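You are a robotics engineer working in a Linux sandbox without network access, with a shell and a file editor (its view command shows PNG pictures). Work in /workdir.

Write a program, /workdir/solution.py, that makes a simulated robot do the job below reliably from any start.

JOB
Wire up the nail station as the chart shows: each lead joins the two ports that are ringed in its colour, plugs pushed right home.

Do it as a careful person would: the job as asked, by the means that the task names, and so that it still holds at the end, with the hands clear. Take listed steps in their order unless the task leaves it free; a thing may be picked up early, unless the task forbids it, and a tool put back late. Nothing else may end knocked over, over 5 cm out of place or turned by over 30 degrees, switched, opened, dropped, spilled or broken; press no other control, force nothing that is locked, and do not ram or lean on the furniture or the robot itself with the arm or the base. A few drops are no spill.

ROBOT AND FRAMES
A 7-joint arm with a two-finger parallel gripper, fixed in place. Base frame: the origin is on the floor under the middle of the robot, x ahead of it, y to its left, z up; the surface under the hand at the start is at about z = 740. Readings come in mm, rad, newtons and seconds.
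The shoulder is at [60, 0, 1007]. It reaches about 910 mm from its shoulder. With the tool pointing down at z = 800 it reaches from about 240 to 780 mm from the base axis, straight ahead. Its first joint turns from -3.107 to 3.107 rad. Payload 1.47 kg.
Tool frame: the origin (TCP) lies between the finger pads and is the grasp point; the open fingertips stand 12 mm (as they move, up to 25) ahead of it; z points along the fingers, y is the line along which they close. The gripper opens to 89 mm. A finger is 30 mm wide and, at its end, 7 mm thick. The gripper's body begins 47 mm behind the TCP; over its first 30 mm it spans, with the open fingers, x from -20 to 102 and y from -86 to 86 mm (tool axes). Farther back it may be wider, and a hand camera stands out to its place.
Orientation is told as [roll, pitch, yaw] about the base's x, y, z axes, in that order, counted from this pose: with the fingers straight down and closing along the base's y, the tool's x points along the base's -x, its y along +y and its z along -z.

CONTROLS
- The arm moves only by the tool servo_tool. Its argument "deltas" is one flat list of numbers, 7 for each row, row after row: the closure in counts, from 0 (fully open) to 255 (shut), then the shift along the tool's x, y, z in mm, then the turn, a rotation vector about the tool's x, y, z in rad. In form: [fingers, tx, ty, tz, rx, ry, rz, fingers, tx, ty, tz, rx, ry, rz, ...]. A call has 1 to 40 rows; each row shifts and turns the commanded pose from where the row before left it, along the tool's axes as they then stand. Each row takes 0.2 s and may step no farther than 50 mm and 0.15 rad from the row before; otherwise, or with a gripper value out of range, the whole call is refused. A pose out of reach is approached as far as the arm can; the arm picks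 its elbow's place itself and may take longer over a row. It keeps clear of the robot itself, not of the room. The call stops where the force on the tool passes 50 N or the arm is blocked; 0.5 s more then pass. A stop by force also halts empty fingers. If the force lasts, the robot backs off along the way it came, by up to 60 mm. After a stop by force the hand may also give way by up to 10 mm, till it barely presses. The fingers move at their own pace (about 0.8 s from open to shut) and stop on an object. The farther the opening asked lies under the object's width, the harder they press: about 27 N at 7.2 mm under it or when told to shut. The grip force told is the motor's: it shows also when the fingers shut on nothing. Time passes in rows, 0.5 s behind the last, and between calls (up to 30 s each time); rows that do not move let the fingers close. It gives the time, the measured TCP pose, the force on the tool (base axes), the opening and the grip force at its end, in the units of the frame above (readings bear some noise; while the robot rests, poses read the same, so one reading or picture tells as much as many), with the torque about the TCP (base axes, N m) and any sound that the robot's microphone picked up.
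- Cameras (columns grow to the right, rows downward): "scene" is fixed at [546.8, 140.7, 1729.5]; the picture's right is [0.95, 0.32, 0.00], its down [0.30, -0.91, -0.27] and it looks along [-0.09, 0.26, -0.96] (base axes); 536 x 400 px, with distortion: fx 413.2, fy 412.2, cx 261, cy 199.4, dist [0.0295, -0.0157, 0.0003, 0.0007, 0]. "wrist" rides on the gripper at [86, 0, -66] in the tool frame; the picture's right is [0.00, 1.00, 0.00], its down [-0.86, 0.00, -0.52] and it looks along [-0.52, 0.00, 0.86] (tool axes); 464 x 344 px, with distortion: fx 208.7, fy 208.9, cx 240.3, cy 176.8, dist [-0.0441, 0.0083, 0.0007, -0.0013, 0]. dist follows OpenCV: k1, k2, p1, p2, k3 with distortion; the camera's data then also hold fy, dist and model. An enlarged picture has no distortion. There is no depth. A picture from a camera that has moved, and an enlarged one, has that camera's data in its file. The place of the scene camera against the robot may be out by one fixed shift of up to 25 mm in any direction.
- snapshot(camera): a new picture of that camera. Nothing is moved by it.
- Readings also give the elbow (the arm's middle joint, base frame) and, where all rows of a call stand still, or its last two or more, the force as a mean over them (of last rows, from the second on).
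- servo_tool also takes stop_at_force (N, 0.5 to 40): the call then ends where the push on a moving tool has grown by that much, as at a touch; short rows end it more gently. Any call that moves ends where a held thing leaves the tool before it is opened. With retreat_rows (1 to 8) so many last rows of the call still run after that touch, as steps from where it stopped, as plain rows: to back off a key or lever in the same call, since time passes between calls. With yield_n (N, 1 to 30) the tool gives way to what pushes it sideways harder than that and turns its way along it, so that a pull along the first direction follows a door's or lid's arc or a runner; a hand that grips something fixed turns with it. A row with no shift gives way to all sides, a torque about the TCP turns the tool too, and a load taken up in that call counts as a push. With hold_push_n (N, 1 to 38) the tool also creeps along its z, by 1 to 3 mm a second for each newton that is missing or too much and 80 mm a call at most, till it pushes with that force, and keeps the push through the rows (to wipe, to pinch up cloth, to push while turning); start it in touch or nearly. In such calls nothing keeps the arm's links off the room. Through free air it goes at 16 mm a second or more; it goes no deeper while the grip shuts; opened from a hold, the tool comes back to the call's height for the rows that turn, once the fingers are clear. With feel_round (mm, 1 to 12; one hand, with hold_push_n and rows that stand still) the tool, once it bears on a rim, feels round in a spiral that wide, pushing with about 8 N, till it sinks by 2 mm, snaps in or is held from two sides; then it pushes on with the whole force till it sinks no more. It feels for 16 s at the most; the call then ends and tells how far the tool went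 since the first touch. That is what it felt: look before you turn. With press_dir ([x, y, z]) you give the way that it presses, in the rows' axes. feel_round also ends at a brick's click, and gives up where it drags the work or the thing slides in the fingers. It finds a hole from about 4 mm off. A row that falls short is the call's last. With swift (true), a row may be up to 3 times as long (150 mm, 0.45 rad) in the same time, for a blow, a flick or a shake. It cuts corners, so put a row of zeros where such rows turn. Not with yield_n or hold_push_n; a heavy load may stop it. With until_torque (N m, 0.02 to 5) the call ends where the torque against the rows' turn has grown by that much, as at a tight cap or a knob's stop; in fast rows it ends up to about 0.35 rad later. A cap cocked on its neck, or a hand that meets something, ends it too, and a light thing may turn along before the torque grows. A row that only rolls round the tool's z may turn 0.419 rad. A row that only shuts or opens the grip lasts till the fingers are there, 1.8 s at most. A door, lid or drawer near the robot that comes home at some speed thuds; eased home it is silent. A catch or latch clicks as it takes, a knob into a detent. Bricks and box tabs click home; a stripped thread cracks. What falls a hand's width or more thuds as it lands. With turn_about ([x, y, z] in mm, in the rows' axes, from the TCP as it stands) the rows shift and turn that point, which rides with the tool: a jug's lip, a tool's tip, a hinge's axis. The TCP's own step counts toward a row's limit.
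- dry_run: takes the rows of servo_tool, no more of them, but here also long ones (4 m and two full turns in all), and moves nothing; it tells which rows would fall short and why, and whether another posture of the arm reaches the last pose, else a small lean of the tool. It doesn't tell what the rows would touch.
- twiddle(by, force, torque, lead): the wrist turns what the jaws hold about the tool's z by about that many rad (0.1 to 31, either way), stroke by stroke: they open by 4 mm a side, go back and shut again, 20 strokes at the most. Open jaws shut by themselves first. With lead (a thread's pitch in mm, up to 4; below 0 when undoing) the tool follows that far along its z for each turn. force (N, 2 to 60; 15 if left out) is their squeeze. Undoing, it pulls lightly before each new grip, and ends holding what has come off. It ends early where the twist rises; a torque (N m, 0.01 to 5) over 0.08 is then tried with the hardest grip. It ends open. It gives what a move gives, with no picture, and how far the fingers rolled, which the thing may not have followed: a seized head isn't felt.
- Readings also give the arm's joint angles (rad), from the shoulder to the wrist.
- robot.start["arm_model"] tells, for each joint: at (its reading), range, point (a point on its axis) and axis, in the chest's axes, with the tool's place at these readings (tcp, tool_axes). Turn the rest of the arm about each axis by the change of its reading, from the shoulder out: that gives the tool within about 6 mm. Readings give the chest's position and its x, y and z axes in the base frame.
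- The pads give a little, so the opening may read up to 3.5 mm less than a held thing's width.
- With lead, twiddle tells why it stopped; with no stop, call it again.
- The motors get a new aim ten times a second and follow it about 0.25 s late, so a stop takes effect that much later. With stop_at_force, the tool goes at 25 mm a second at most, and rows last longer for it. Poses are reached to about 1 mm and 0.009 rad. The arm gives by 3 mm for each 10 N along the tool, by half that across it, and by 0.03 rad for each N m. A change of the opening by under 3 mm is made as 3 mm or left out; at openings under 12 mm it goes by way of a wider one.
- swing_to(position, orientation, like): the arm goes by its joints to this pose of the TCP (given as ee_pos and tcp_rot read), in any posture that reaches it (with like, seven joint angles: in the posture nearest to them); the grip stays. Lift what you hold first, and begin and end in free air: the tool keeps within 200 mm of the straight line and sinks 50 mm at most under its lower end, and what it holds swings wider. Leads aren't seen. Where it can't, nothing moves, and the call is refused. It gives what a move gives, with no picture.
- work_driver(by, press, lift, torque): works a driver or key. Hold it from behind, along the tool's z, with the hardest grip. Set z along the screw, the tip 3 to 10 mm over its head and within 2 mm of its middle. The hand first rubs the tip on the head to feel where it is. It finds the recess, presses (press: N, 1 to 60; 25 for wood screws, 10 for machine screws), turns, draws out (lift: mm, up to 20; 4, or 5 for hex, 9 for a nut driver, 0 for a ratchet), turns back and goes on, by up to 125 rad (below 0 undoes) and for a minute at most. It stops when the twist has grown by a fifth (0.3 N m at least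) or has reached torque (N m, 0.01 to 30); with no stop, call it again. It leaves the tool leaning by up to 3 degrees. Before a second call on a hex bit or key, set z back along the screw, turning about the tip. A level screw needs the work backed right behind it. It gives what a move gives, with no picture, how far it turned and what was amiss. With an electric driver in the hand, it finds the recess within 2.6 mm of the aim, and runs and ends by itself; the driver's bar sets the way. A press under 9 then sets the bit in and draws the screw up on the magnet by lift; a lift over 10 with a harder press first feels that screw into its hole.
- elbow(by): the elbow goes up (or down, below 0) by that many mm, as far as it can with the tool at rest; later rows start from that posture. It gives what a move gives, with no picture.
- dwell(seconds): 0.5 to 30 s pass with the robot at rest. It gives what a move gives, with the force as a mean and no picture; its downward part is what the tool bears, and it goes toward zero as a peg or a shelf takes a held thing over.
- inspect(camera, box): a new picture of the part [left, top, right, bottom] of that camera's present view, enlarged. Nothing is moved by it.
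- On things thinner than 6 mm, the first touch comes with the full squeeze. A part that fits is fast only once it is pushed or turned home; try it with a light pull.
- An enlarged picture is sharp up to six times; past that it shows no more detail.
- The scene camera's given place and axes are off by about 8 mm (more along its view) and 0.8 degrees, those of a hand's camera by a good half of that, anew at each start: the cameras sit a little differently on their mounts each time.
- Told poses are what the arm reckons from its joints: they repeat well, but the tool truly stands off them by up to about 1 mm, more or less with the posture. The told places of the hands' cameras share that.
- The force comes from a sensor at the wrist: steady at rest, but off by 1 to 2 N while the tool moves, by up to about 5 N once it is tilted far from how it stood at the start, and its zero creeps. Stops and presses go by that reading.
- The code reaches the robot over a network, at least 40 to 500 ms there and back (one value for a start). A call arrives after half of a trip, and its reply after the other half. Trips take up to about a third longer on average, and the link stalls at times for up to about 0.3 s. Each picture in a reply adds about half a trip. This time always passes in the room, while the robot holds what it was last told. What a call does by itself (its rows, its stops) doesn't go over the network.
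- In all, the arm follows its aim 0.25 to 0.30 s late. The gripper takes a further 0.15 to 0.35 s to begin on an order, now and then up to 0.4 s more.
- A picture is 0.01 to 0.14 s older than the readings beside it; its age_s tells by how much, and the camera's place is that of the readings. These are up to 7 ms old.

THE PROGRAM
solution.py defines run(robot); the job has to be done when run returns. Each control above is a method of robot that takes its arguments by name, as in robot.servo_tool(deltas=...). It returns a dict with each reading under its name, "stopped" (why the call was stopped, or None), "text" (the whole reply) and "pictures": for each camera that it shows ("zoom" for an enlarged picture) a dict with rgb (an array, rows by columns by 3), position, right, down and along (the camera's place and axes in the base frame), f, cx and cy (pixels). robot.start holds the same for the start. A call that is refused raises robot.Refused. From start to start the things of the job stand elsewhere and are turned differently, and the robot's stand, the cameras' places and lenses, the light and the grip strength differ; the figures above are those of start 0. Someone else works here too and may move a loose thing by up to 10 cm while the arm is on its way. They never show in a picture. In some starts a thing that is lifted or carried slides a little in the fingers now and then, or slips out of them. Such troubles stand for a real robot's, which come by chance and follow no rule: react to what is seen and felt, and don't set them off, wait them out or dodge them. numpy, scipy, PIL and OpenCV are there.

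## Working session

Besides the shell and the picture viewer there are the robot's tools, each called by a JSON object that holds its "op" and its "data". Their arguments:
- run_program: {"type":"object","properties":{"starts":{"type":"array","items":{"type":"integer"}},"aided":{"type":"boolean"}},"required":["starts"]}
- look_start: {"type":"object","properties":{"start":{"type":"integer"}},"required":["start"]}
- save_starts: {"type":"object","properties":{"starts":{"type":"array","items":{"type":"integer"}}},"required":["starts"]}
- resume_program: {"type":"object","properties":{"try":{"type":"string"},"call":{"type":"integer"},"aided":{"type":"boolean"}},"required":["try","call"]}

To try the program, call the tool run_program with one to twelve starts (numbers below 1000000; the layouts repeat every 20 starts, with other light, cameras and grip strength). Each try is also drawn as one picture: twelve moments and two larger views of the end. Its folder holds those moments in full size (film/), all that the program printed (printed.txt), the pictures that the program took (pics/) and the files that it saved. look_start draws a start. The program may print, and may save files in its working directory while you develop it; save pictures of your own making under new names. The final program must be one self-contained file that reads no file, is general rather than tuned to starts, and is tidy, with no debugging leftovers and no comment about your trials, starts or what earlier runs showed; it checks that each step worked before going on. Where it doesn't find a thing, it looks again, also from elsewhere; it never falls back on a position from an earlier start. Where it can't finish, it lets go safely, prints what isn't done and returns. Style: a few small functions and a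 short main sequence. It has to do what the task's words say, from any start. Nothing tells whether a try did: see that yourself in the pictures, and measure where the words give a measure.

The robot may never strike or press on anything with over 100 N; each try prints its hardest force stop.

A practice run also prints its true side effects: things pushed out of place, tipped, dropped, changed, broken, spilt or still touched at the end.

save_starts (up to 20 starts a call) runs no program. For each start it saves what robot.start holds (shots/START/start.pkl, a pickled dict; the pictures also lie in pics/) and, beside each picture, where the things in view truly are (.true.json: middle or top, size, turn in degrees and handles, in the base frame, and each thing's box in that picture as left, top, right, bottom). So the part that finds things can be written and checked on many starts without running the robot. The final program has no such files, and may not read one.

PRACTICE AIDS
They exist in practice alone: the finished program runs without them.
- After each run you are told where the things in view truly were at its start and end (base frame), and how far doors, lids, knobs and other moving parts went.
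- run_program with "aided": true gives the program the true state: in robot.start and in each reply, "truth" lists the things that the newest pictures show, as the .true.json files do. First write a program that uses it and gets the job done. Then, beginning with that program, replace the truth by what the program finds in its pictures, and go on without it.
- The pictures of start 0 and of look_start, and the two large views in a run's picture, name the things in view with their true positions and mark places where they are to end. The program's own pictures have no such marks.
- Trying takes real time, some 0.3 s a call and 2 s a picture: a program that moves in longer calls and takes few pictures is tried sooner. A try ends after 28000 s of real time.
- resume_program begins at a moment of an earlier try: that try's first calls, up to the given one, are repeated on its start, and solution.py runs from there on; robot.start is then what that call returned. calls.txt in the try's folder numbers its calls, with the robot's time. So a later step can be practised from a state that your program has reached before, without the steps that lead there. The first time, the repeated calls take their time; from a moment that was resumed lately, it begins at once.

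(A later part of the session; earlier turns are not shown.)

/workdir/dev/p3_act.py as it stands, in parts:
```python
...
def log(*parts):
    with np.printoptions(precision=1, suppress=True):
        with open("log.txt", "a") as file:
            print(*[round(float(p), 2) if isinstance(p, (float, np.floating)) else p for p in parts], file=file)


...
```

{"op": "run_program", "data": {"starts": [33,34,35,36,37,38,51,52], "aided": true}}

```text
start 33: the program ran to its end; ended at 538 s after 363 calls; force stops 0; side effects: none; picture: runs/021_start33/film.png
truly, at the start (base frame, mm): purple lead middle [157.0, 530.0, 744.0]; purple plug middle [161.0, 642.0, 746.0], turned -22.0 degrees; purple plug middle [233.0, 613.0, 746.0], turned -22.0 degrees; green lead middle [233.0, 459.0, 744.0]; green plug middle [275.0, 561.0, 747.0], turned -45.0 degrees; green plug middle [334.0, 509.0, 746.0], turned -43.0 degrees; red lead middle [349.0, 318.0, 743.0]; red plug middle [354.0, 427.0, 746.0], turned -19.0 degrees; red plug middle [428.0, 402.0, 746.0], turned -19.0 degrees; blue lead middle [346.0, 196.0, 742.0]; blue plug middle [420.0, 282.0, 746.0], turned -61.0 degrees; blue plug middle [458.0, 214.0, 746.0], turned -61.0 degrees; yellow lead middle [504.0, 62.0, 742.0]; yellow plug middle [569.0, 156.0, 746.0], turned -55.0 degrees; yellow plug middle [614.0, 92.0, 746.0], turned -55.0 degrees
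truly, at the end (base frame, mm): purple lead middle [235.0, 540.0, 755.0]; purple plug middle [221.0, 680.0, 766.0], turned -44.0 degrees; purple plug middle [375.0, 526.0, 765.0], turned -45.0 degrees; green lead middle [312.0, 476.0, 751.0]; green plug middle [299.0, 602.0, 766.0], turned -43.0 degrees; green plug middle [405.0, 497.0, 766.0], turned -45.0 degrees; red lead middle [380.0, 375.0, 752.0]; red plug middle [435.0, 467.0, 766.0], turned -45.0 degrees; red plug middle [483.0, 419.0, 766.0], turned -45.0 degrees; blue lead middle [482.0, 273.0, 752.0]; blue plug middle [514.0, 391.0, 766.0], turned -45.0 degrees; blue plug middle [601.0, 304.0, 766.0], turned -45.0 degrees; yellow lead middle [536.0, 225.0, 753.0]; yellow plug middle [544.0, 361.0, 766.0], turned -45.0 degrees; yellow plug middle [672.0, 233.0, 766.0], turned -45.0 degrees
done 10 [1, 1, 1, 1, 1, 1, 1, 1, 1, 1]

start 34: the program ran to its end; ended at 604 s after 421 calls; force stops 0; side effects: none; picture: runs/021_start34/film.png
truly, at the start (base frame, mm): purple lead middle [9.0, 496.0, 743.0]; purple plug middle [52.0, 596.0, 746.0], turned -44.0 degrees; purple plug middle [112.0, 547.0, 747.0], turned -41.0 degrees; green lead middle [123.0, 461.0, 744.0]; green plug middle [175.0, 559.0, 746.0], turned -47.0 degrees; green plug middle [227.0, 503.0, 746.0], turned -45.0 degrees; red lead middle [206.0, 328.0, 743.0]; red plug middle [270.0, 420.0, 746.0], turned -55.0 degrees; red plug middle [315.0, 356.0, 746.0], turned -55.0 degrees; blue lead middle [352.0, 264.0, 743.0]; blue plug middle [427.0, 350.0, 746.0], turned -61.0 degrees; blue plug middle [465.0, 282.0, 746.0], turned -61.0 degrees; yellow lead middle [514.0, 141.0, 743.0]; yellow plug middle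 [526.0, 255.0, 746.0], turned -26.0 degrees; yellow plug middle [596.0, 220.0, 746.0], turned -26.0 degrees
truly, at the end (base frame, mm): purple lead middle [160.0, 537.0, 754.0]; purple plug middle [151.0, 681.0, 766.0], turned -45.0 degrees; purple plug middle [305.0, 526.0, 766.0], turned -44.0 degrees; green lead middle [208.0, 479.0, 751.0]; green plug middle [228.0, 603.0, 766.0], turned -44.0 degrees; green plug middle [334.0, 497.0, 766.0], turned -46.0 degrees; red lead middle [313.0, 371.0, 753.0]; red plug middle [364.0, 467.0, 766.0], turned -45.0 degrees; red plug middle [412.0, 419.0, 766.0], turned -44.0 degrees; blue lead middle [410.0, 275.0, 752.0]; blue plug middle [443.0, 391.0, 766.0], turned -45.0 degrees; blue plug middle [530.0, 304.0, 766.0], turned -45.0 degrees; yellow lead middle [466.0, 224.0, 753.0]; yellow plug middle [473.0, 361.0, 766.0], turned -45.0 degrees; yellow plug middle [601.0, 233.0, 766.0], turned -45.0 degrees
purple plug: it is hemmed in by other leads
purple plug: it is hemmed in by other leads
done 10 [3, 1, 1, 1, 1, 1, 1, 1, 1, 1]

start 35: the program ran to its end; ended at 834 s after 547 calls; force stops 0; side effects: none; picture: runs/021_start35/film.png
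truly, at the start (base frame, mm): purple lead middle [165.0, 588.0, 743.0]; purple plug middle [202.0, 694.0, 746.0], turned -40.0 degrees; purple plug middle [262.0, 644.0, 746.0], turned -40.0 degrees; green lead middle [247.0, 417.0, 743.0]; green plug middle [267.0, 527.0, 746.0], turned -31.0 degrees; green plug middle [334.0, 487.0, 746.0], turned -31.0 degrees; red lead middle [389.0, 392.0, 743.0]; red plug middle [445.0, 489.0, 746.0], turned -51.0 degrees; red plug middle [495.0, 429.0, 746.0], turned -51.0 degrees; blue lead middle [553.0, 266.0, 743.0]; blue plug middle [603.0, 369.0, 746.0], turned -46.0 degrees; blue plug middle [657.0, 313.0, 746.0], turned -46.0 degrees; yellow lead middle [674.0, 107.0, 743.0]; yellow plug middle [678.0, 221.0, 746.0], turned -22.0 degrees; yellow plug middle [750.0, 192.0, 746.0], turned -22.0 degrees
truly, at the end (base frame, mm): purple lead middle [265.0, 572.0, 755.0]; purple plug middle [257.0, 716.0, 766.0], turned -45.0 degrees; purple plug middle [411.0, 562.0, 766.0], turned -45.0 degrees; green lead middle [316.0, 512.0, 752.0]; green plug middle [334.0, 638.0, 766.0], turned -45.0 degrees; green plug middle [440.0, 532.0, 766.0], turned -45.0 degrees; red lead middle [419.0, 407.0, 753.0]; red plug middle [470.0, 502.0, 766.0], turned -45.0 degrees; red plug middle [518.0, 454.0, 766.0], turned -45.0 degrees; blue lead middle [531.0, 298.0, 748.0]; blue plug middle [549.0, 426.0, 766.0], turned -45.0 degrees; blue plug middle [636.0, 339.0, 766.0], turned -45.0 degrees; yellow lead middle [569.0, 318.0, 762.0]; yellow plug middle [707.0, 269.0, 766.0], turned -45.0 degrees; yellow plug middle [579.0, 396.0, 766.0], turned -45.0 degrees
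blue plug: the plug is no longer where it was seen
blue plug: the plug is no longer where it was seen
done 10 [1, 1, 1, 1, 1, 1, 2, 2, 1, 1]

start 36: the program ran to its end; ended at 571 s after 375 calls; force stops 0; side effects: none; picture: runs/021_start36/film.png
truly, at the start (base frame, mm): purple lead middle [174.0, 507.0, 743.0]; purple plug middle [219.0, 610.0, 746.0], turned -44.0 degrees; purple plug middle [275.0, 556.0, 746.0], turned -44.0 degrees; green lead middle [255.0, 404.0, 743.0]; green plug middle [337.0, 480.0, 746.0], turned -68.0 degrees; green plug middle [367.0, 408.0, 746.0], turned -68.0 degrees; red lead middle [391.0, 249.0, 743.0]; red plug middle [420.0, 357.0, 746.0], turned -35.0 degrees; red plug middle [484.0, 312.0, 746.0], turned -35.0 degrees; blue lead middle [498.0, 231.0, 743.0]; blue plug middle [589.0, 299.0, 746.0], turned -79.0 degrees; blue plug middle [604.0, 222.0, 746.0], turned -79.0 degrees; yellow lead middle [592.0, 106.0, 743.0]; yellow plug middle [680.0, 178.0, 746.0], turned -71.0 degrees; yellow plug middle [706.0, 104.0, 746.0], turned -71.0 degrees
truly, at the end (base frame, mm): purple lead middle [265.0, 502.0, 753.0]; purple plug middle [257.0, 645.0, 766.0], turned -44.0 degrees; purple plug middle [411.0, 491.0, 766.0], turned -46.0 degrees; green lead middle [316.0, 441.0, 751.0]; green plug middle [334.0, 567.0, 765.0], turned -45.0 degrees; green plug middle [440.0, 461.0, 766.0], turned -45.0 degrees; red lead middle [422.0, 332.0, 752.0]; red plug middle [470.0, 432.0, 766.0], turned -45.0 degrees; red plug middle [518.0, 384.0, 766.0], turned -45.0 degrees; blue lead middle [527.0, 234.0, 752.0]; blue plug middle [549.0, 356.0, 766.0], turned -45.0 degrees; blue plug middle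 [636.0, 269.0, 766.0], turned -45.0 degrees; yellow lead middle [578.0, 199.0, 772.0]; yellow plug middle [707.0, 198.0, 766.0], turned -46.0 degrees; yellow plug middle [579.0, 326.0, 766.0], turned -45.0 degrees
done 10 [1, 1, 1, 1, 1, 1, 1, 1, 1, 1]

start 37: the program ran to its end; ended at 561 s after 403 calls; force stops 0; side effects: none; picture: runs/021_start37/film.png
truly, at the start (base frame, mm): purple lead middle [91.0, 446.0, 741.0]; purple plug middle [112.0, 555.0, 746.0], turned -30.0 degrees; purple plug middle [179.0, 517.0, 746.0], turned -36.0 degrees; green lead middle [209.0, 443.0, 745.0]; green plug middle [292.0, 533.0, 746.0], turned -59.0 degrees; green plug middle [312.0, 452.0, 747.0], turned -61.0 degrees; red lead middle [296.0, 361.0, 743.0]; red plug middle [393.0, 422.0, 746.0], turned -76.0 degrees; red plug middle [405.0, 346.0, 746.0], turned -80.0 degrees; blue lead middle [463.0, 187.0, 743.0]; blue plug middle [458.0, 301.0, 746.0], turned -17.0 degrees; blue plug middle [533.0, 278.0, 746.0], turned -17.0 degrees; yellow lead middle [560.0, 72.0, 743.0]; yellow plug middle [559.0, 187.0, 746.0], turned -19.0 degrees; yellow plug middle [633.0, 161.0, 746.0], turned -19.0 degrees
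truly, at the end (base frame, mm): purple lead middle [230.0, 537.0, 755.0]; purple plug middle [221.0, 680.0, 766.0], turned -44.0 degrees; purple plug middle [375.0, 526.0, 767.0], turned -45.0 degrees; green lead middle [278.0, 479.0, 751.0]; green plug middle [299.0, 603.0, 766.0], turned -45.0 degrees; green plug middle [405.0, 497.0, 766.0], turned -45.0 degrees; red lead middle [383.0, 371.0, 754.0]; red plug middle [435.0, 467.0, 766.0], turned -45.0 degrees; red plug middle [483.0, 419.0, 767.0], turned -45.0 degrees; blue lead middle [484.0, 272.0, 752.0]; blue plug middle [514.0, 391.0, 766.0], turned -45.0 degrees; blue plug middle [601.0, 304.0, 766.0], turned -45.0 degrees; yellow lead middle [535.0, 225.0, 753.0]; yellow plug middle [544.0, 361.0, 766.0], turned -46.0 degrees; yellow plug middle [672.0, 233.0, 766.0], turned -45.0 degrees
purple plug: it is hemmed in by other leads
done 10 [2, 1, 1, 1, 1, 1, 1, 1, 1, 1]

start 38: the program ran to its end; ended at 524 s after 401 calls; force stops 0; side effects: none; picture: runs/021_start38/film.png
truly, at the start (base frame, mm): purple lead middle [71.0, 542.0, 742.0]; purple plug middle [145.0, 627.0, 746.0], turned -62.0 degrees; purple plug middle [182.0, 558.0, 746.0], turned -61.0 degrees; green lead middle [242.0, 522.0, 743.0]; green plug middle [321.0, 607.0, 746.0], turned -68.0 degrees; green plug middle [350.0, 534.0, 746.0], turned -68.0 degrees; red lead middle [374.0, 326.0, 743.0]; red plug middle [410.0, 432.0, 746.0], turned -38.0 degrees; red plug middle [470.0, 384.0, 746.0], turned -42.0 degrees; blue lead middle [498.0, 311.0, 743.0]; blue plug middle [592.0, 375.0, 746.0], turned -76.0 degrees; blue plug middle [611.0, 299.0, 746.0], turned -76.0 degrees; yellow lead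 middle [586.0, 127.0, 743.0]; yellow plug middle [638.0, 229.0, 746.0], turned -47.0 degrees; yellow plug middle [691.0, 171.0, 746.0], turned -47.0 degrees
truly, at the end (base frame, mm): purple lead middle [266.0, 572.0, 755.0]; purple plug middle [257.0, 716.0, 766.0], turned -45.0 degrees; purple plug middle [411.0, 562.0, 766.0], turned -45.0 degrees; green lead middle [319.0, 509.0, 751.0]; green plug middle [334.0, 638.0, 766.0], turned -45.0 degrees; green plug middle [440.0, 532.0, 766.0], turned -45.0 degrees; red lead middle [422.0, 404.0, 753.0]; red plug middle [470.0, 502.0, 767.0], turned -45.0 degrees; red plug middle [518.0, 454.0, 766.0], turned -45.0 degrees; blue lead middle [519.0, 308.0, 752.0]; blue plug middle [549.0, 426.0, 766.0], turned -45.0 degrees; blue plug middle [636.0, 339.0, 766.0], turned -45.0 degrees; yellow lead middle [571.0, 260.0, 753.0]; yellow plug middle [579.0, 397.0, 766.0], turned -45.0 degrees; yellow plug middle [707.0, 269.0, 766.0], turned -45.0 degrees
done 10 [1, 2, 1, 1, 1, 1, 1, 1, 1, 1]

start 51: the program ran to its end; ended at 582 s after 381 calls; force stops 0; side effects: none; picture: runs/021_start51/film.png
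truly, at the start (base frame, mm): purple lead middle [196.0, 445.0, 743.0]; purple plug middle [250.0, 544.0, 746.0], turned -49.0 degrees; purple plug middle [301.0, 485.0, 746.0], turned -49.0 degrees; green lead middle [304.0, 339.0, 743.0]; green plug middle [353.0, 440.0, 746.0], turned -46.0 degrees; green plug middle [407.0, 384.0, 746.0], turned -46.0 degrees; red lead middle [411.0, 245.0, 743.0]; red plug middle [470.0, 341.0, 746.0], turned -52.0 degrees; red plug middle [518.0, 279.0, 746.0], turned -52.0 degrees; blue lead middle [359.0, 182.0, 741.0]; blue plug middle [430.0, 272.0, 747.0], turned -58.0 degrees; blue plug middle [470.0, 204.0, 746.0], turned -58.0 degrees; yellow lead middle [596.0, 106.0, 743.0]; yellow plug middle [644.0, 210.0, 746.0], turned -45.0 degrees; yellow plug middle [699.0, 155.0, 746.0], turned -45.0 degrees
truly, at the end (base frame, mm): purple lead middle [300.0, 467.0, 754.0]; purple plug middle [292.0, 610.0, 766.0], turned -45.0 degrees; purple plug middle [446.0, 456.0, 766.0], turned -46.0 degrees; green lead middle [351.0, 406.0, 751.0]; green plug middle [370.0, 532.0, 766.0], turned -45.0 degrees; green plug middle [476.0, 426.0, 766.0], turned -45.0 degrees; red lead middle [455.0, 299.0, 752.0]; red plug middle [505.0, 396.0, 766.0], turned -45.0 degrees; red plug middle [553.0, 348.0, 766.0], turned -46.0 degrees; blue lead middle [552.0, 204.0, 752.0]; blue plug middle [585.0, 320.0, 766.0], turned -45.0 degrees; blue plug middle [671.0, 233.0, 766.0], turned -46.0 degrees; yellow lead middle [607.0, 154.0, 751.0]; yellow plug middle [614.0, 290.0, 766.0], turned -45.0 degrees; yellow plug middle [742.0, 162.0, 766.0], turned -45.0 degrees
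blue plug: it is hemmed in by other leads
done 10 [1, 1, 1, 1, 1, 1, 1, 2, 1, 1]

start 52: the program ran to its end; ended at 496 s after 375 calls; force stops 0; side effects: none; picture: runs/021_start52/film.png
truly, at the start (base frame, mm): purple lead middle [159.0, 505.0, 743.0]; purple plug middle [214.0, 602.0, 746.0], turned -50.0 degrees; purple plug middle [264.0, 543.0, 746.0], turned -50.0 degrees; green lead middle [324.0, 351.0, 743.0]; green plug middle [311.0, 463.0, 746.0], turned -14.0 degrees; green plug middle [387.0, 444.0, 746.0], turned -14.0 degrees; red lead middle [451.0, 304.0, 743.0]; red plug middle [493.0, 409.0, 746.0], turned -41.0 degrees; red plug middle [552.0, 357.0, 746.0], turned -41.0 degrees; blue lead middle [533.0, 158.0, 744.0]; blue plug middle [510.0, 269.0, 746.0], turned -8.0 degrees; blue plug middle [588.0, 259.0, 746.0], turned -8.0 degrees; yellow lead middle [597.0, 83.0, 744.0]; yellow plug middle [654.0, 182.0, 747.0], turned -51.0 degrees; yellow plug middle [706.0, 121.0, 746.0], turned -52.0 degrees
truly, at the end (base frame, mm): purple lead middle [301.0, 537.0, 754.0]; purple plug middle [292.0, 681.0, 766.0], turned -45.0 degrees; purple plug middle [446.0, 526.0, 766.0], turned -45.0 degrees; green lead middle [351.0, 478.0, 751.0]; green plug middle [370.0, 603.0, 766.0], turned -46.0 degrees; green plug middle [476.0, 497.0, 766.0], turned -46.0 degrees; red lead middle [451.0, 372.0, 752.0]; red plug middle [505.0, 467.0, 766.0], turned -45.0 degrees; red plug middle [553.0, 419.0, 765.0], turned -45.0 degrees; blue lead middle [553.0, 273.0, 752.0]; blue plug middle [585.0, 391.0, 766.0], turned -45.0 degrees; blue plug middle [672.0, 304.0, 766.0], turned -45.0 degrees; yellow lead middle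 [607.0, 224.0, 752.0]; yellow plug middle [614.0, 361.0, 766.0], turned -45.0 degrees; yellow plug middle [742.0, 233.0, 766.0], turned -45.0 degrees
done 10 [1, 1, 1, 1, 1, 1, 1, 1, 1, 1]
```

```bash
cd /workdir && cat > dev/pushes.sh <<'EOF'
for r in "$@"; do echo $r; grep -E "push|MOVE" runs/$r/log.txt | awk '/MOVE/{if(n)printf "%s[%s|%s@%s|%s@%s n%d] ", name,peak,sf,sg,lf,lg,n; name=substr($2,1,1) $3; n=0; peak=0; sf="-"; sg="-"; snap=0} /push/{n++; if($0 ~ /snap/){sf=$2; sg=$4; snap=1} if(!snap && $2>peak)peak=$2; lf=$2; lg=$4} END{printf "%s[%s|%s@%s|%s@%s n%d]\n", name,peak,sf,sg,lf,lg,n}'; done
EOF
sh dev/pushes.sh $(cd runs; ls -d 021*); grep -E "MOVE|TROUBLE|^hover|overview|stopped" runs/021_start35/log.txt | cut -c1-220
```

```text
021_start33
g-219[26.9|21.8@0.3|29.6@0.9 n10] r40[8.4|7.8@2.2|14.2@1.5 n7] p-329[12.9|11.6@-0.2|17.7@-0.2 n8] r-28[12.7|11.0@1.6|15.6@0.4 n9] g-70[17.2|15.0@0.7|21.2@0.6 n11] b82[15.6|13.4@-0.5|20.9@-0.5 n13] b205[8.1|7.8@-0.3|12.3@-1.3 n10] p-112[9.8|9.7@2.8|15.1@1.6 n9] y305[17.1|16.5@1.3|24.1@0.9 n11] y124[11.1|9.2@1.6|16.0@0.8 n10]
021_start34
y305[24.2|19.7@-1.2|26.8@-1.0 n14] b82[14.9|12.3@0.9|17.2@0.7 n12] g-219[9.9|9.9@1.3|14.5@0.3 n9] r-28[13.5|13.4@-0.1|20.7@-0.6 n11] y124[18.4|14.5@0.6|20.3@0.0 n13] b206[16.9|12.7@0.8|17.8@-0.1 n12] r40[10.0|10.0@0.9|14.1@-0.0 n9] p-330[18.6|14.7@-0.9|21.2@-0.8 n10] g-70[7.8|7.4@-0.2|15.4@-0.4 n9] p-112[10.4|9.5@1.6|15.8@0.8 n9]
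021_start35
r-28[21.0|17.5@0.2|23.1@-0.4 n9] r40[19.0|14.0@1.4|19.8@0.9 n8] p-329[10.1|8.1@1.7|12.9@1.5 n6] g-70[20.0|15.2@2.1|20.8@1.2 n8] g-220[9.9|9.8@1.4|19.7@1.1 n7] p-112[15.3|12.8@2.6|19.2@1.3 n8] y306[7.9|8.0@2.4|13.6@1.5 n9] y124[12.1|11.3@2.8|17.2@2.1 n10] b206[14.8|13.3@2.5|21.5@1.3 n11] b82[8.5|8.0@2.6|16.0@1.0 n10]
021_start36
p-330[11.0|8.1@1.7|13.4@0.8 n8] b205[14.9|13.2@1.1|23.8@0.4 n12] r40[19.7|16.5@-0.0|20.7@-0.3 n11] b83[13.3|11.5@0.6|15.6@0.5 n11] r-28[16.6|13.7@2.1|20.7@0.7 n10] g-70[16.4|16.1@0.7|21.9@0.8 n11] p-112[18.4|14.6@0.6|19.6@0.1 n10] g-220[9.2|9.1@2.2|15.3@1.5 n9] y305[12.3|10.0@0.9|14.0@0.3 n10] y124[23.0|18.6@0.5|26.2@0.2 n14]
021_start37
r-28[16.8|13.5@0.1|21.7@-0.0 n9] g-219[8.4|8.4@0.4|17.4@-0.1 n9] b205[8.3|8.3@0.2|16.3@-0.2 n11] y305[13.9|13.4@2.4|20.6@0.2 n12] g-70[11.5|10.2@1.6|17.6@0.2 n10] r40[18.2|15.9@0.8|21.2@-0.5 n11] b82[14.7|14.6@-0.6|20.3@-0.4 n13] p-329[8.5|8.5@0.0|15.4@-0.5 n8] y124[17.2|15.5@1.6|23.0@0.1 n13] p-112[21.6|21.3@-0.3|28.3@-0.6 n12]
021_start38
g-219[15.7|12.7@0.9|22.0@-0.5 n10] b206[15.6|13.4@-0.2|19.9@-1.2 n12] r40[20.8|16.1@-0.7|24.6@-1.0 n11] b83[16.0|10.7@1.5|16.5@-0.1 n11] g-70[11.6|9.3@0.4|15.2@-0.1 n9] r-28[20.4|15.1@-0.1|21.8@-0.0 n10] p-330[32.5|-@-|30.9@-2.2 n13] p-330[18.5|17.4@-0.4|21.4@-1.9 n9] p-112[10.6|8.6@0.5|16.4@0.5 n8] y306[18.9|15.6@1.2|23.2@0.3 n11] y124[16.5|13.7@2.0|18.8@0.7 n12]
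021_start51
y305[15.7|13.5@1.1|18.5@0.5 n10] r-28[16.5|13.3@1.2|17.5@0.4 n10] p-329[14.2|11.1@0.1|16.0@-0.6 n8] g-70[20.6|16.8@0.3|25.3@0.3 n10] y124[9.8|8.7@0.7|16.7@0.0 n10] p-112[13.0|13.0@0.7|19.7@0.6 n9] g-219[9.1|9.0@0.9|18.4@-0.4 n8] r40[15.1|12.3@1.6|22.3@0.4 n9] b82[10.9|10.1@0.6|17.6@0.2 n11] b205[9.5|9.3@1.3|15.7@1.2 n9]
021_start52
r-28[14.8|12.6@2.0|17.4@0.4 n8] r40[8.0|7.2@1.1|11.8@0.9 n7] b205[7.9|7.8@0.5|18.8@0.2 n10] g-70[9.7|10.2@1.1|14.9@1.1 n7] p-329[10.6|10.4@1.4|19.8@0.0 n9] b82[14.7|12.0@1.3|16.3@0.5 n11] y305[17.2|14.4@4.4|21.6@2.0 n11] y124[12.2|9.0@2.0|14.3@1.9 n11] g-219[21.8|16.8@1.3|25.8@0.1 n10] p-112[17.5|15.7@2.9|21.6@1.4 n10]
overview 0 115 10 [('y', -311, -56, 24, 0.8), ('y', -383, -25, 23, 0.79), ('p', 279, -48, 7, 0.75), ('g', 194, -128, 15, 0.75), ('p', 356, -56, 6, 0.74), ('g', 118, -108, 15, 0.69), ('r', -42, -35, -6, 0.68), ('r', 36, -
overview 180 80 10 [('g', 193, -127, 14, 0.81), ('y', -311, -56, 24, 0.8), ('y', -383, -25, 23, 0.79), ('g', 117, -107, 14, 0.78), ('p', 356, -56, 7, 0.77), ('p', 278, -48, 7, 0.77), ('r', 36, -27, -6, 0.76), ('r', -42, 
overview -180 80 10 [('y', -384, -25, 23, 0.82), ('y', -313, -56, 24, 0.82), ('g', 193, -127, 14, 0.81), ('r', -43, -36, -5, 0.8), ('g', 118, -109, 15, 0.78), ('p', 356, -56, 7, 0.77), ('p', 278, -48, 7, 0.77), ('r', 36,
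overview 0 230 10 [('y', -384, -25, 23, 0.82), ('y', -313, -56, 24, 0.82), ('g', 193, -127, 14, 0.81), ('r', -43, -36, -5, 0.8), ('g', 118, -109, 15, 0.78), ('p', 356, -56, 7, 0.77), ('p', 278, -48, 7, 0.77), ('r', 36, -
MOVE red -28 try 1 t 60.0
hover [456.5 498.8 746.5] 39.55 0.78 moved [ 0.9 -0.4  0. ] 0.74
overview 0 115 9 [('y', -311, -56, 24, 0.79), ('y', -382, -26, 25, 0.76), ('g', 193, -129, 16, 0.75), ('p', 278, -49, 6, 0.74), ('p', 356, -57, 7, 0.74), ('g', 118, -109, 16, 0.71), ('r', -41, -36, 0, 0.7)]
overview 180 80 9 [('g', 192, -127, 14, 0.81), ('y', -311, -56, 24, 0.79), ('p', 278, -49, 7, 0.78), ('p', 355, -56, 6, 0.78), ('y', -382, -26, 25, 0.76), ('g', 117, -108, 15, 0.76), ('r', -41, -36, 0, 0.73)]
overview -180 80 9 [('r', -42, -37, 1, 0.87), ('y', -312, -56, 25, 0.81), ('g', 192, -127, 14, 0.81), ('y', -384, -26, 23, 0.81), ('g', 117, -109, 14, 0.78), ('p', 278, -49, 7, 0.78), ('p', 355, -56, 6, 0.78)]
overview 0 230 9 [('r', -42, -37, 1, 0.87), ('y', -312, -56, 25, 0.81), ('g', 192, -127, 14, 0.81), ('y', -384, -26, 23, 0.81), ('g', 117, -109, 14, 0.78), ('p', 278, -49, 7, 0.78), ('p', 355, -56, 6, 0.78)]
MOVE red 40 try 1 t 130.2
hover [503.8 438.3 746.5] 45.75 0.76 moved [0.  0.5 0. ] -0.04
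overview 0 115 8 [('y', -383, -25, 24, 0.8), ('y', -312, -56, 24, 0.78), ('g', 193, -129, 16, 0.75), ('p', 277, -49, 7, 0.74), ('g', 117, -109, 16, 0.73), ('p', 355, -57, 6, 0.73)]
overview 180 80 8 [('g', 193, -127, 15, 0.81), ('y', -383, -25, 24, 0.8), ('y', -312, -56, 24, 0.78), ('p', 355, -56, 6, 0.78), ('p', 278, -48, 7, 0.77), ('g', 117, -108, 14, 0.75)]
overview -180 80 8 [('y', -384, -25, 22, 0.82), ('y', -313, -56, 23, 0.82), ('g', 193, -127, 15, 0.81), ('g', 117, -109, 15, 0.78), ('p', 355, -56, 6, 0.78), ('p', 278, -48, 7, 0.77)]
overview 0 230 8 [('y', -384, -25, 22, 0.82), ('y', -313, -56, 23, 0.82), ('g', 193, -127, 15, 0.81), ('g', 117, -109, 15, 0.78), ('p', 355, -56, 6, 0.78), ('p', 278, -48, 7, 0.77)]
MOVE purple -329 try 1 t 198.4
hover [210.  703.8 746.5] 50.08 0.77 moved [ 0.7 -0.5  0. ] -1.14
overview 0 115 7 [('y', -383, -25, 23, 0.8), ('y', -311, -55, 24, 0.78), ('g', 194, -128, 16, 0.76), ('p', 279, -49, 9, 0.76), ('g', 118, -108, 15, 0.7)]
overview 180 80 7 [('g', 193, -127, 14, 0.8), ('y', -383, -25, 23, 0.8), ('y', -311, -55, 24, 0.78), ('p', 278, -48, 9, 0.78), ('g', 117, -108, 14, 0.78)]
overview -180 80 7 [('y', -313, -56, 23, 0.81), ('g', 193, -127, 14, 0.8), ('y', -384, -25, 24, 0.8), ('g', 118, -109, 15, 0.78), ('p', 278, -48, 9, 0.78)]
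overview 0 230 7 [('y', -313, -56, 23, 0.81), ('g', 193, -127, 14, 0.8), ('y', -384, -25, 24, 0.8), ('g', 118, -109, 15, 0.78), ('p', 278, -48, 9, 0.78)]
MOVE green -70 try 1 t 279.8
hover [341.1 499.7 746.5] 59.69 0.76 moved [ 0.9 -0.1  0. ] -0.25
overview 0 115 6 [('b', -238, -5, -2, 0.84), ('y', -383, -26, 24, 0.8), ('y', -311, -56, 25, 0.79), ('p', 278, -50, 9, 0.75), ('g', 197, -128, 38, 0.73)]
overview 180 80 6 [('b', -238, -5, -2, 0.84), ('g', 197, -127, 36, 0.82), ('y', -383, -26, 24, 0.8), ('y', -311, -56, 25, 0.79), ('p', 278, -49, 9, 0.77)]
overview -180 80 6 [('b', -238, -5, -2, 0.84), ('g', 197, -127, 36, 0.82), ('y', -383, -26, 24, 0.82), ('y', -313, -56, 22, 0.81), ('p', 278, -49, 9, 0.77)]
overview 0 230 6 [('b', -238, -5, -2, 0.84), ('g', 197, -127, 36, 0.82), ('y', -383, -26, 24, 0.82), ('y', -313, -56, 22, 0.81), ('p', 278, -49, 9, 0.77)]
MOVE blue 206 try 1 t 349.5
TROUBLE blue the plug is no longer where it was seen
overview 0 115 6 [('b', -238, -5, -2, 0.83), ('y', -383, -26, 24, 0.8), ('y', -312, -56, 23, 0.78), ('p', 278, -50, 10, 0.76), ('g', 197, -128, 38, 0.72)]
overview 180 80 6 [('b', -238, -5, -2, 0.83), ('g', 197, -126, 37, 0.82), ('y', -383, -26, 24, 0.8), ('y', -312, -56, 23, 0.78), ('p', 277, -49, 9, 0.77)]
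overview -180 80 6 [('b', -238, -5, -2, 0.83), ('y', -312, -56, 23, 0.82), ('g', 197, -126, 37, 0.82), ('y', -384, -26, 23, 0.81), ('p', 277, -49, 9, 0.77)]
overview 0 230 6 [('b', -238, -5, -2, 0.83), ('y', -312, -56, 23, 0.82), ('g', 197, -126, 37, 0.82), ('y', -384, -26, 23, 0.81), ('p', 277, -49, 9, 0.77)]
MOVE green -220 try 1 t 385.1
hover [271.4 542.5 746.5] 82.38 0.76 moved [-0.2 -0.8  0. ] 0.66
overview 0 115 5 [('y', -383, -26, 24, 0.8), ('y', -311, -56, 24, 0.79), ('p', 278, -50, 11, 0.75)]
overview 180 80 5 [('y', -383, -26, 24, 0.8), ('y', -311, -56, 24, 0.79), ('p', 277, -48, 9, 0.78)]
overview -180 80 5 [('b', -239, -5, -2, 0.82), ('y', -312, -56, 23, 0.82), ('y', -383, -26, 25, 0.81), ('p', 277, -48, 9, 0.78)]
overview 0 230 5 [('b', -239, -5, -2, 0.82), ('y', -312, -56, 23, 0.82), ('y', -383, -26, 25, 0.81), ('p', 277, -48, 9, 0.78)]
MOVE blue 82 try 1 t 455.5
TROUBLE blue the plug is no longer where it was seen
overview 0 115 5 [('y', -311, -56, 25, 0.79), ('y', -382, -26, 25, 0.79), ('p', 278, -49, 9, 0.75)]
overview 180 80 5 [('y', -311, -56, 25, 0.79), ('y', -382, -26, 25, 0.79), ('p', 278, -49, 9, 0.78)]
overview -180 80 5 [('b', -239, -5, -2, 0.84), ('y', -313, -56, 22, 0.81), ('y', -383, -26, 24, 0.81), ('p', 278, -49, 9, 0.78)]
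overview 0 230 5 [('b', -239, -5, -2, 0.84), ('y', -313, -56, 22, 0.81), ('y', -383, -26, 24, 0.81), ('p', 278, -49, 9, 0.78)]
MOVE purple -112 try 1 t 489.2
hover [270.  655.2 746.5] 53.66 0.79 moved [ 0.8 -0.1  0. ] -0.35
overview 0 115 4 [('y', -382, -25, 25, 0.81), ('y', -312, -56, 23, 0.79)]
overview 180 80 4 [('y', -382, -25, 25, 0.81), ('y', -312, -56, 23, 0.79)]
overview -180 80 4 [('y', -382, -25, 25, 0.81), ('y', -313, -56, 23, 0.81)]
overview 0 230 4 [('y', -382, -25, 25, 0.81), ('y', -313, -56, 23, 0.81)]
MOVE yellow 306 try 1 t 562.6
hover [681.9 231.4 746.5] 68.35 0.86 moved [ 0.3 -1.4  0. ] 0.48
overview 0 115 3 [('y', -384, -25, 12, 0.81)]
overview 180 80 3 [('y', -384, -25, 12, 0.81)]
overview -180 80 3 [('b', -239, -5, -2, 0.83), ('y', -385, -25, 11, 0.81)]
overview 0 230 3 [('b', -239, -5, -2, 0.83), ('y', -385, -25, 11, 0.81)]
MOVE yellow 124 try 1 t 633.8
hover [754.9 202.3 746.5] 57.68 0.86 moved [ 0.  -1.8  0. ] 1.16
overview 0 115 2 []
overview 180 80 2 []
overview -180 80 2 [('b', -239, -5, -2, 0.84)]
overview 0 230 2 [('b', -239, -5, -2, 0.84)]
MOVE blue 206 try 2 t 716.3
hover [665.4 321.3 746.5] 43.96 0.84 moved [ 0. -0.  0.] 0.66
overview 0 115 1 [('b', -162, -5, -11, 0.81)]
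MOVE blue 82 try 2 t 775.3
hover [611.4 374.9 746.5] 34.45 0.83 moved [ 0.5 -0.3  0. ] 0.27
overview 0 115 0 []
```

```bash
cd /workdir && grep -A45 "MOVE purple -3.. try 1" runs/021_start38/log.txt | cut -c1-150
```

```text
MOVE purple -330 try 1 t 294.6
hover [157.1 633.4 746.5] 28.69 0.81 moved [-0.3 -0.6  0. ] 0.0
draw plan 3 -0.93 [179.3 220.6 200.2 241. ]
slant 0.08 0.25 room 141.86 j7 -1.73 landings [0] elbow [193.9, 211.1, 1169.1]
down 0 [ 0.8 -0.4  0.2] [0.1 0.1 0.3]
width 12.9 28.2
carry 0.0 0.25
  truth in hand [ 0.1  0.  -1.8] -45.0 90 [781.0, 796.0]
hold [-19.1   0.   25.9] 0.08 slid 0.5 match 0.85 0.86 pose [201.1, 650.9, 811.8] [0.25, -0.082, 0.757]
ready [ 0.3 -0.1  0.4] [-0.4 -0.3 -0.2]
  push 3.5 gap 7.7 [ 0.5 -0.3] [-0.7  1.7] [92. 26.] [-4.5 -0.5]  12.9
  push 4.4 gap 6.0 [0.3 0.6] [ 0.7 -0.9] [99. 22.] [-3.2 -0.2]  12.9
  push 8.6 gap 4.8 [0.1 1.3] [-0.7 -0.8] [5. 1.] [-1.7  0. ]  12.9
  push 11.9 gap 3.8 [-0.2  1.8] [-0.5 -0.6] [32. 12.] [-1.4  0.1]  12.9
  push 13.0 gap 3.4 [-0.4  2.1] [ 1.1 -0.9] [45.  5.] [-0.6  0.4]  12.9
  push 17.5 gap 2.9 [-0.2  2.1] [-0.7 -1.2] [57. 40.] [0.3 0.3]  12.9
  push 22.2 gap 2.4 [-0.4  2.8] [-1.2 -0.9] [ 3. -8.] [1.3 0.7]  12.9
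  push 25.6 gap 2.2 [-0.4  2.9] [-1.  -0.4] [-10.  -6.] [1.5 0.9]  12.9
  push 27.9 gap 2.1 [-0.6  3. ] [ 0.7 -1. ] [-13. -33.] [1.9 1.1]  12.9
  push 32.1 gap 1.2 [-0.4  3. ] [-1.4 -0.3] [-54.  43.] [2.  0.9]  12.9
  push 32.5 gap -0.4 [-0.8  3.3] [ 0.9 -1.6] [ -64. -106.] [1.6 1.4]  13.2
  push 31.4 gap -1.6 [-0.7  3.6] [ 1.9 -3.2] [-134.   72.] [0.9 0.5]  13.2
  push 30.9 gap -2.2 [-0.7  3.6] [ 1.5 -1.9] [ -10. -145.] [-0.8  1. ]  13.2
seats [('p', -4.0, -0.32), ('p', 2.5, 0.69), ('g+', 0.5, 0.85), ('g+', -1.0, 0.81), ('r+', -1.0, 0.85), ('r+', -1.5, 0.82), ('b+', 2.0, 0.83), ('b+', 
overview 0 115 3 [('y', -362, -81, -2, 0.92), ('y', -285, -77, -3, 0.89), ('p', 238, -156, -52, 0.77)]
costs [(-1.5, 'p'), (1.7, 'y'), (1.8, 'y'), (3.1, 'y'), (3.2, 'p')]
MOVE purple -330 try 2 t 345.7
close look 2.5 0.82
down 0 [-0.1  0.6 -0.1] [-0.1  0.1  0.4]
width 12.9
  push 5.9 gap 3.4 [ 1.  -0.6] [-1.3  0.9] [15. 12.] [-5.4 -0.9]  12.9
  push 9.0 gap 3.3 [ 0.8 -0.9] [-0.3 -0.7] [ -7. -28.] [-5.  -0.5]  12.9
  push 12.6 gap 3.2 [ 0.6 -0.8] [-0.5 -0.6] [15.  2.] [-4.7 -0.3]  12.9
  push 16.1 gap 2.9 [ 0.8 -0.6] [-0.  -1.1] [15.  2.] [-4.3 -0.3]  12.9
  push 18.5 gap 2.3 [ 0.8 -0.2] [ 0.4 -1.6] [-26.  -1.] [-3.7 -0.3]  12.9
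  push 17.4 gap -0.4 [ 0.1 -0.2] [ 1.2 -2.3] [-42. -13.] [-4.  -0.3] snap 12.9
  push 17.6 gap -1.5 [ 0.2 -1. ] [ 1.2 -2.7] [-50. -44.] [-4.7 -0.3]  12.9
  push 19.1 gap -1.6 [ 0.8 -1.3] [ 1.1 -2.2] [-22. -23.] [-4.8 -0.7]  12.9
  push 21.4 gap -1.9 [ 1.  -2.2] [ 0.7 -2.4] [-12.   5.] [-5.1 -0.9]  12.9
seats [('p', -4.0, -0.32), ('p+', -1.0, 0.77), ('g+', 1.0, 0.84), ('g+', -1.5, 0.84), ('r+', -1.0, 0.84), ('r+', -1.5, 0.8), ('b+', 1.0, 0.85), ('b+',
overview 0 115 3 [('y', -362, -81, -2, 0.92), ('y', -285, -78, -3, 0.88), ('p', 238, -156, -52, 0.76)]
costs [(0.7, 'p'), (1.7, 'y'), (1.8, 'y'), (3.1, 'y'), (4.8, 'y')]
MOVE purple -112 try 1 t 377.0
hover [222.  549.9 746.5] -7.24 0.8 moved [-0.2 -0.9  0. ] -0.63
draw plan 3 -0.79 [180.1 216.  196.4 231.8]
slant 0.0 0.0 room 214.31 j7 -1.29 landings [0] elbow [219.0, 156.9, 1203.0]
```

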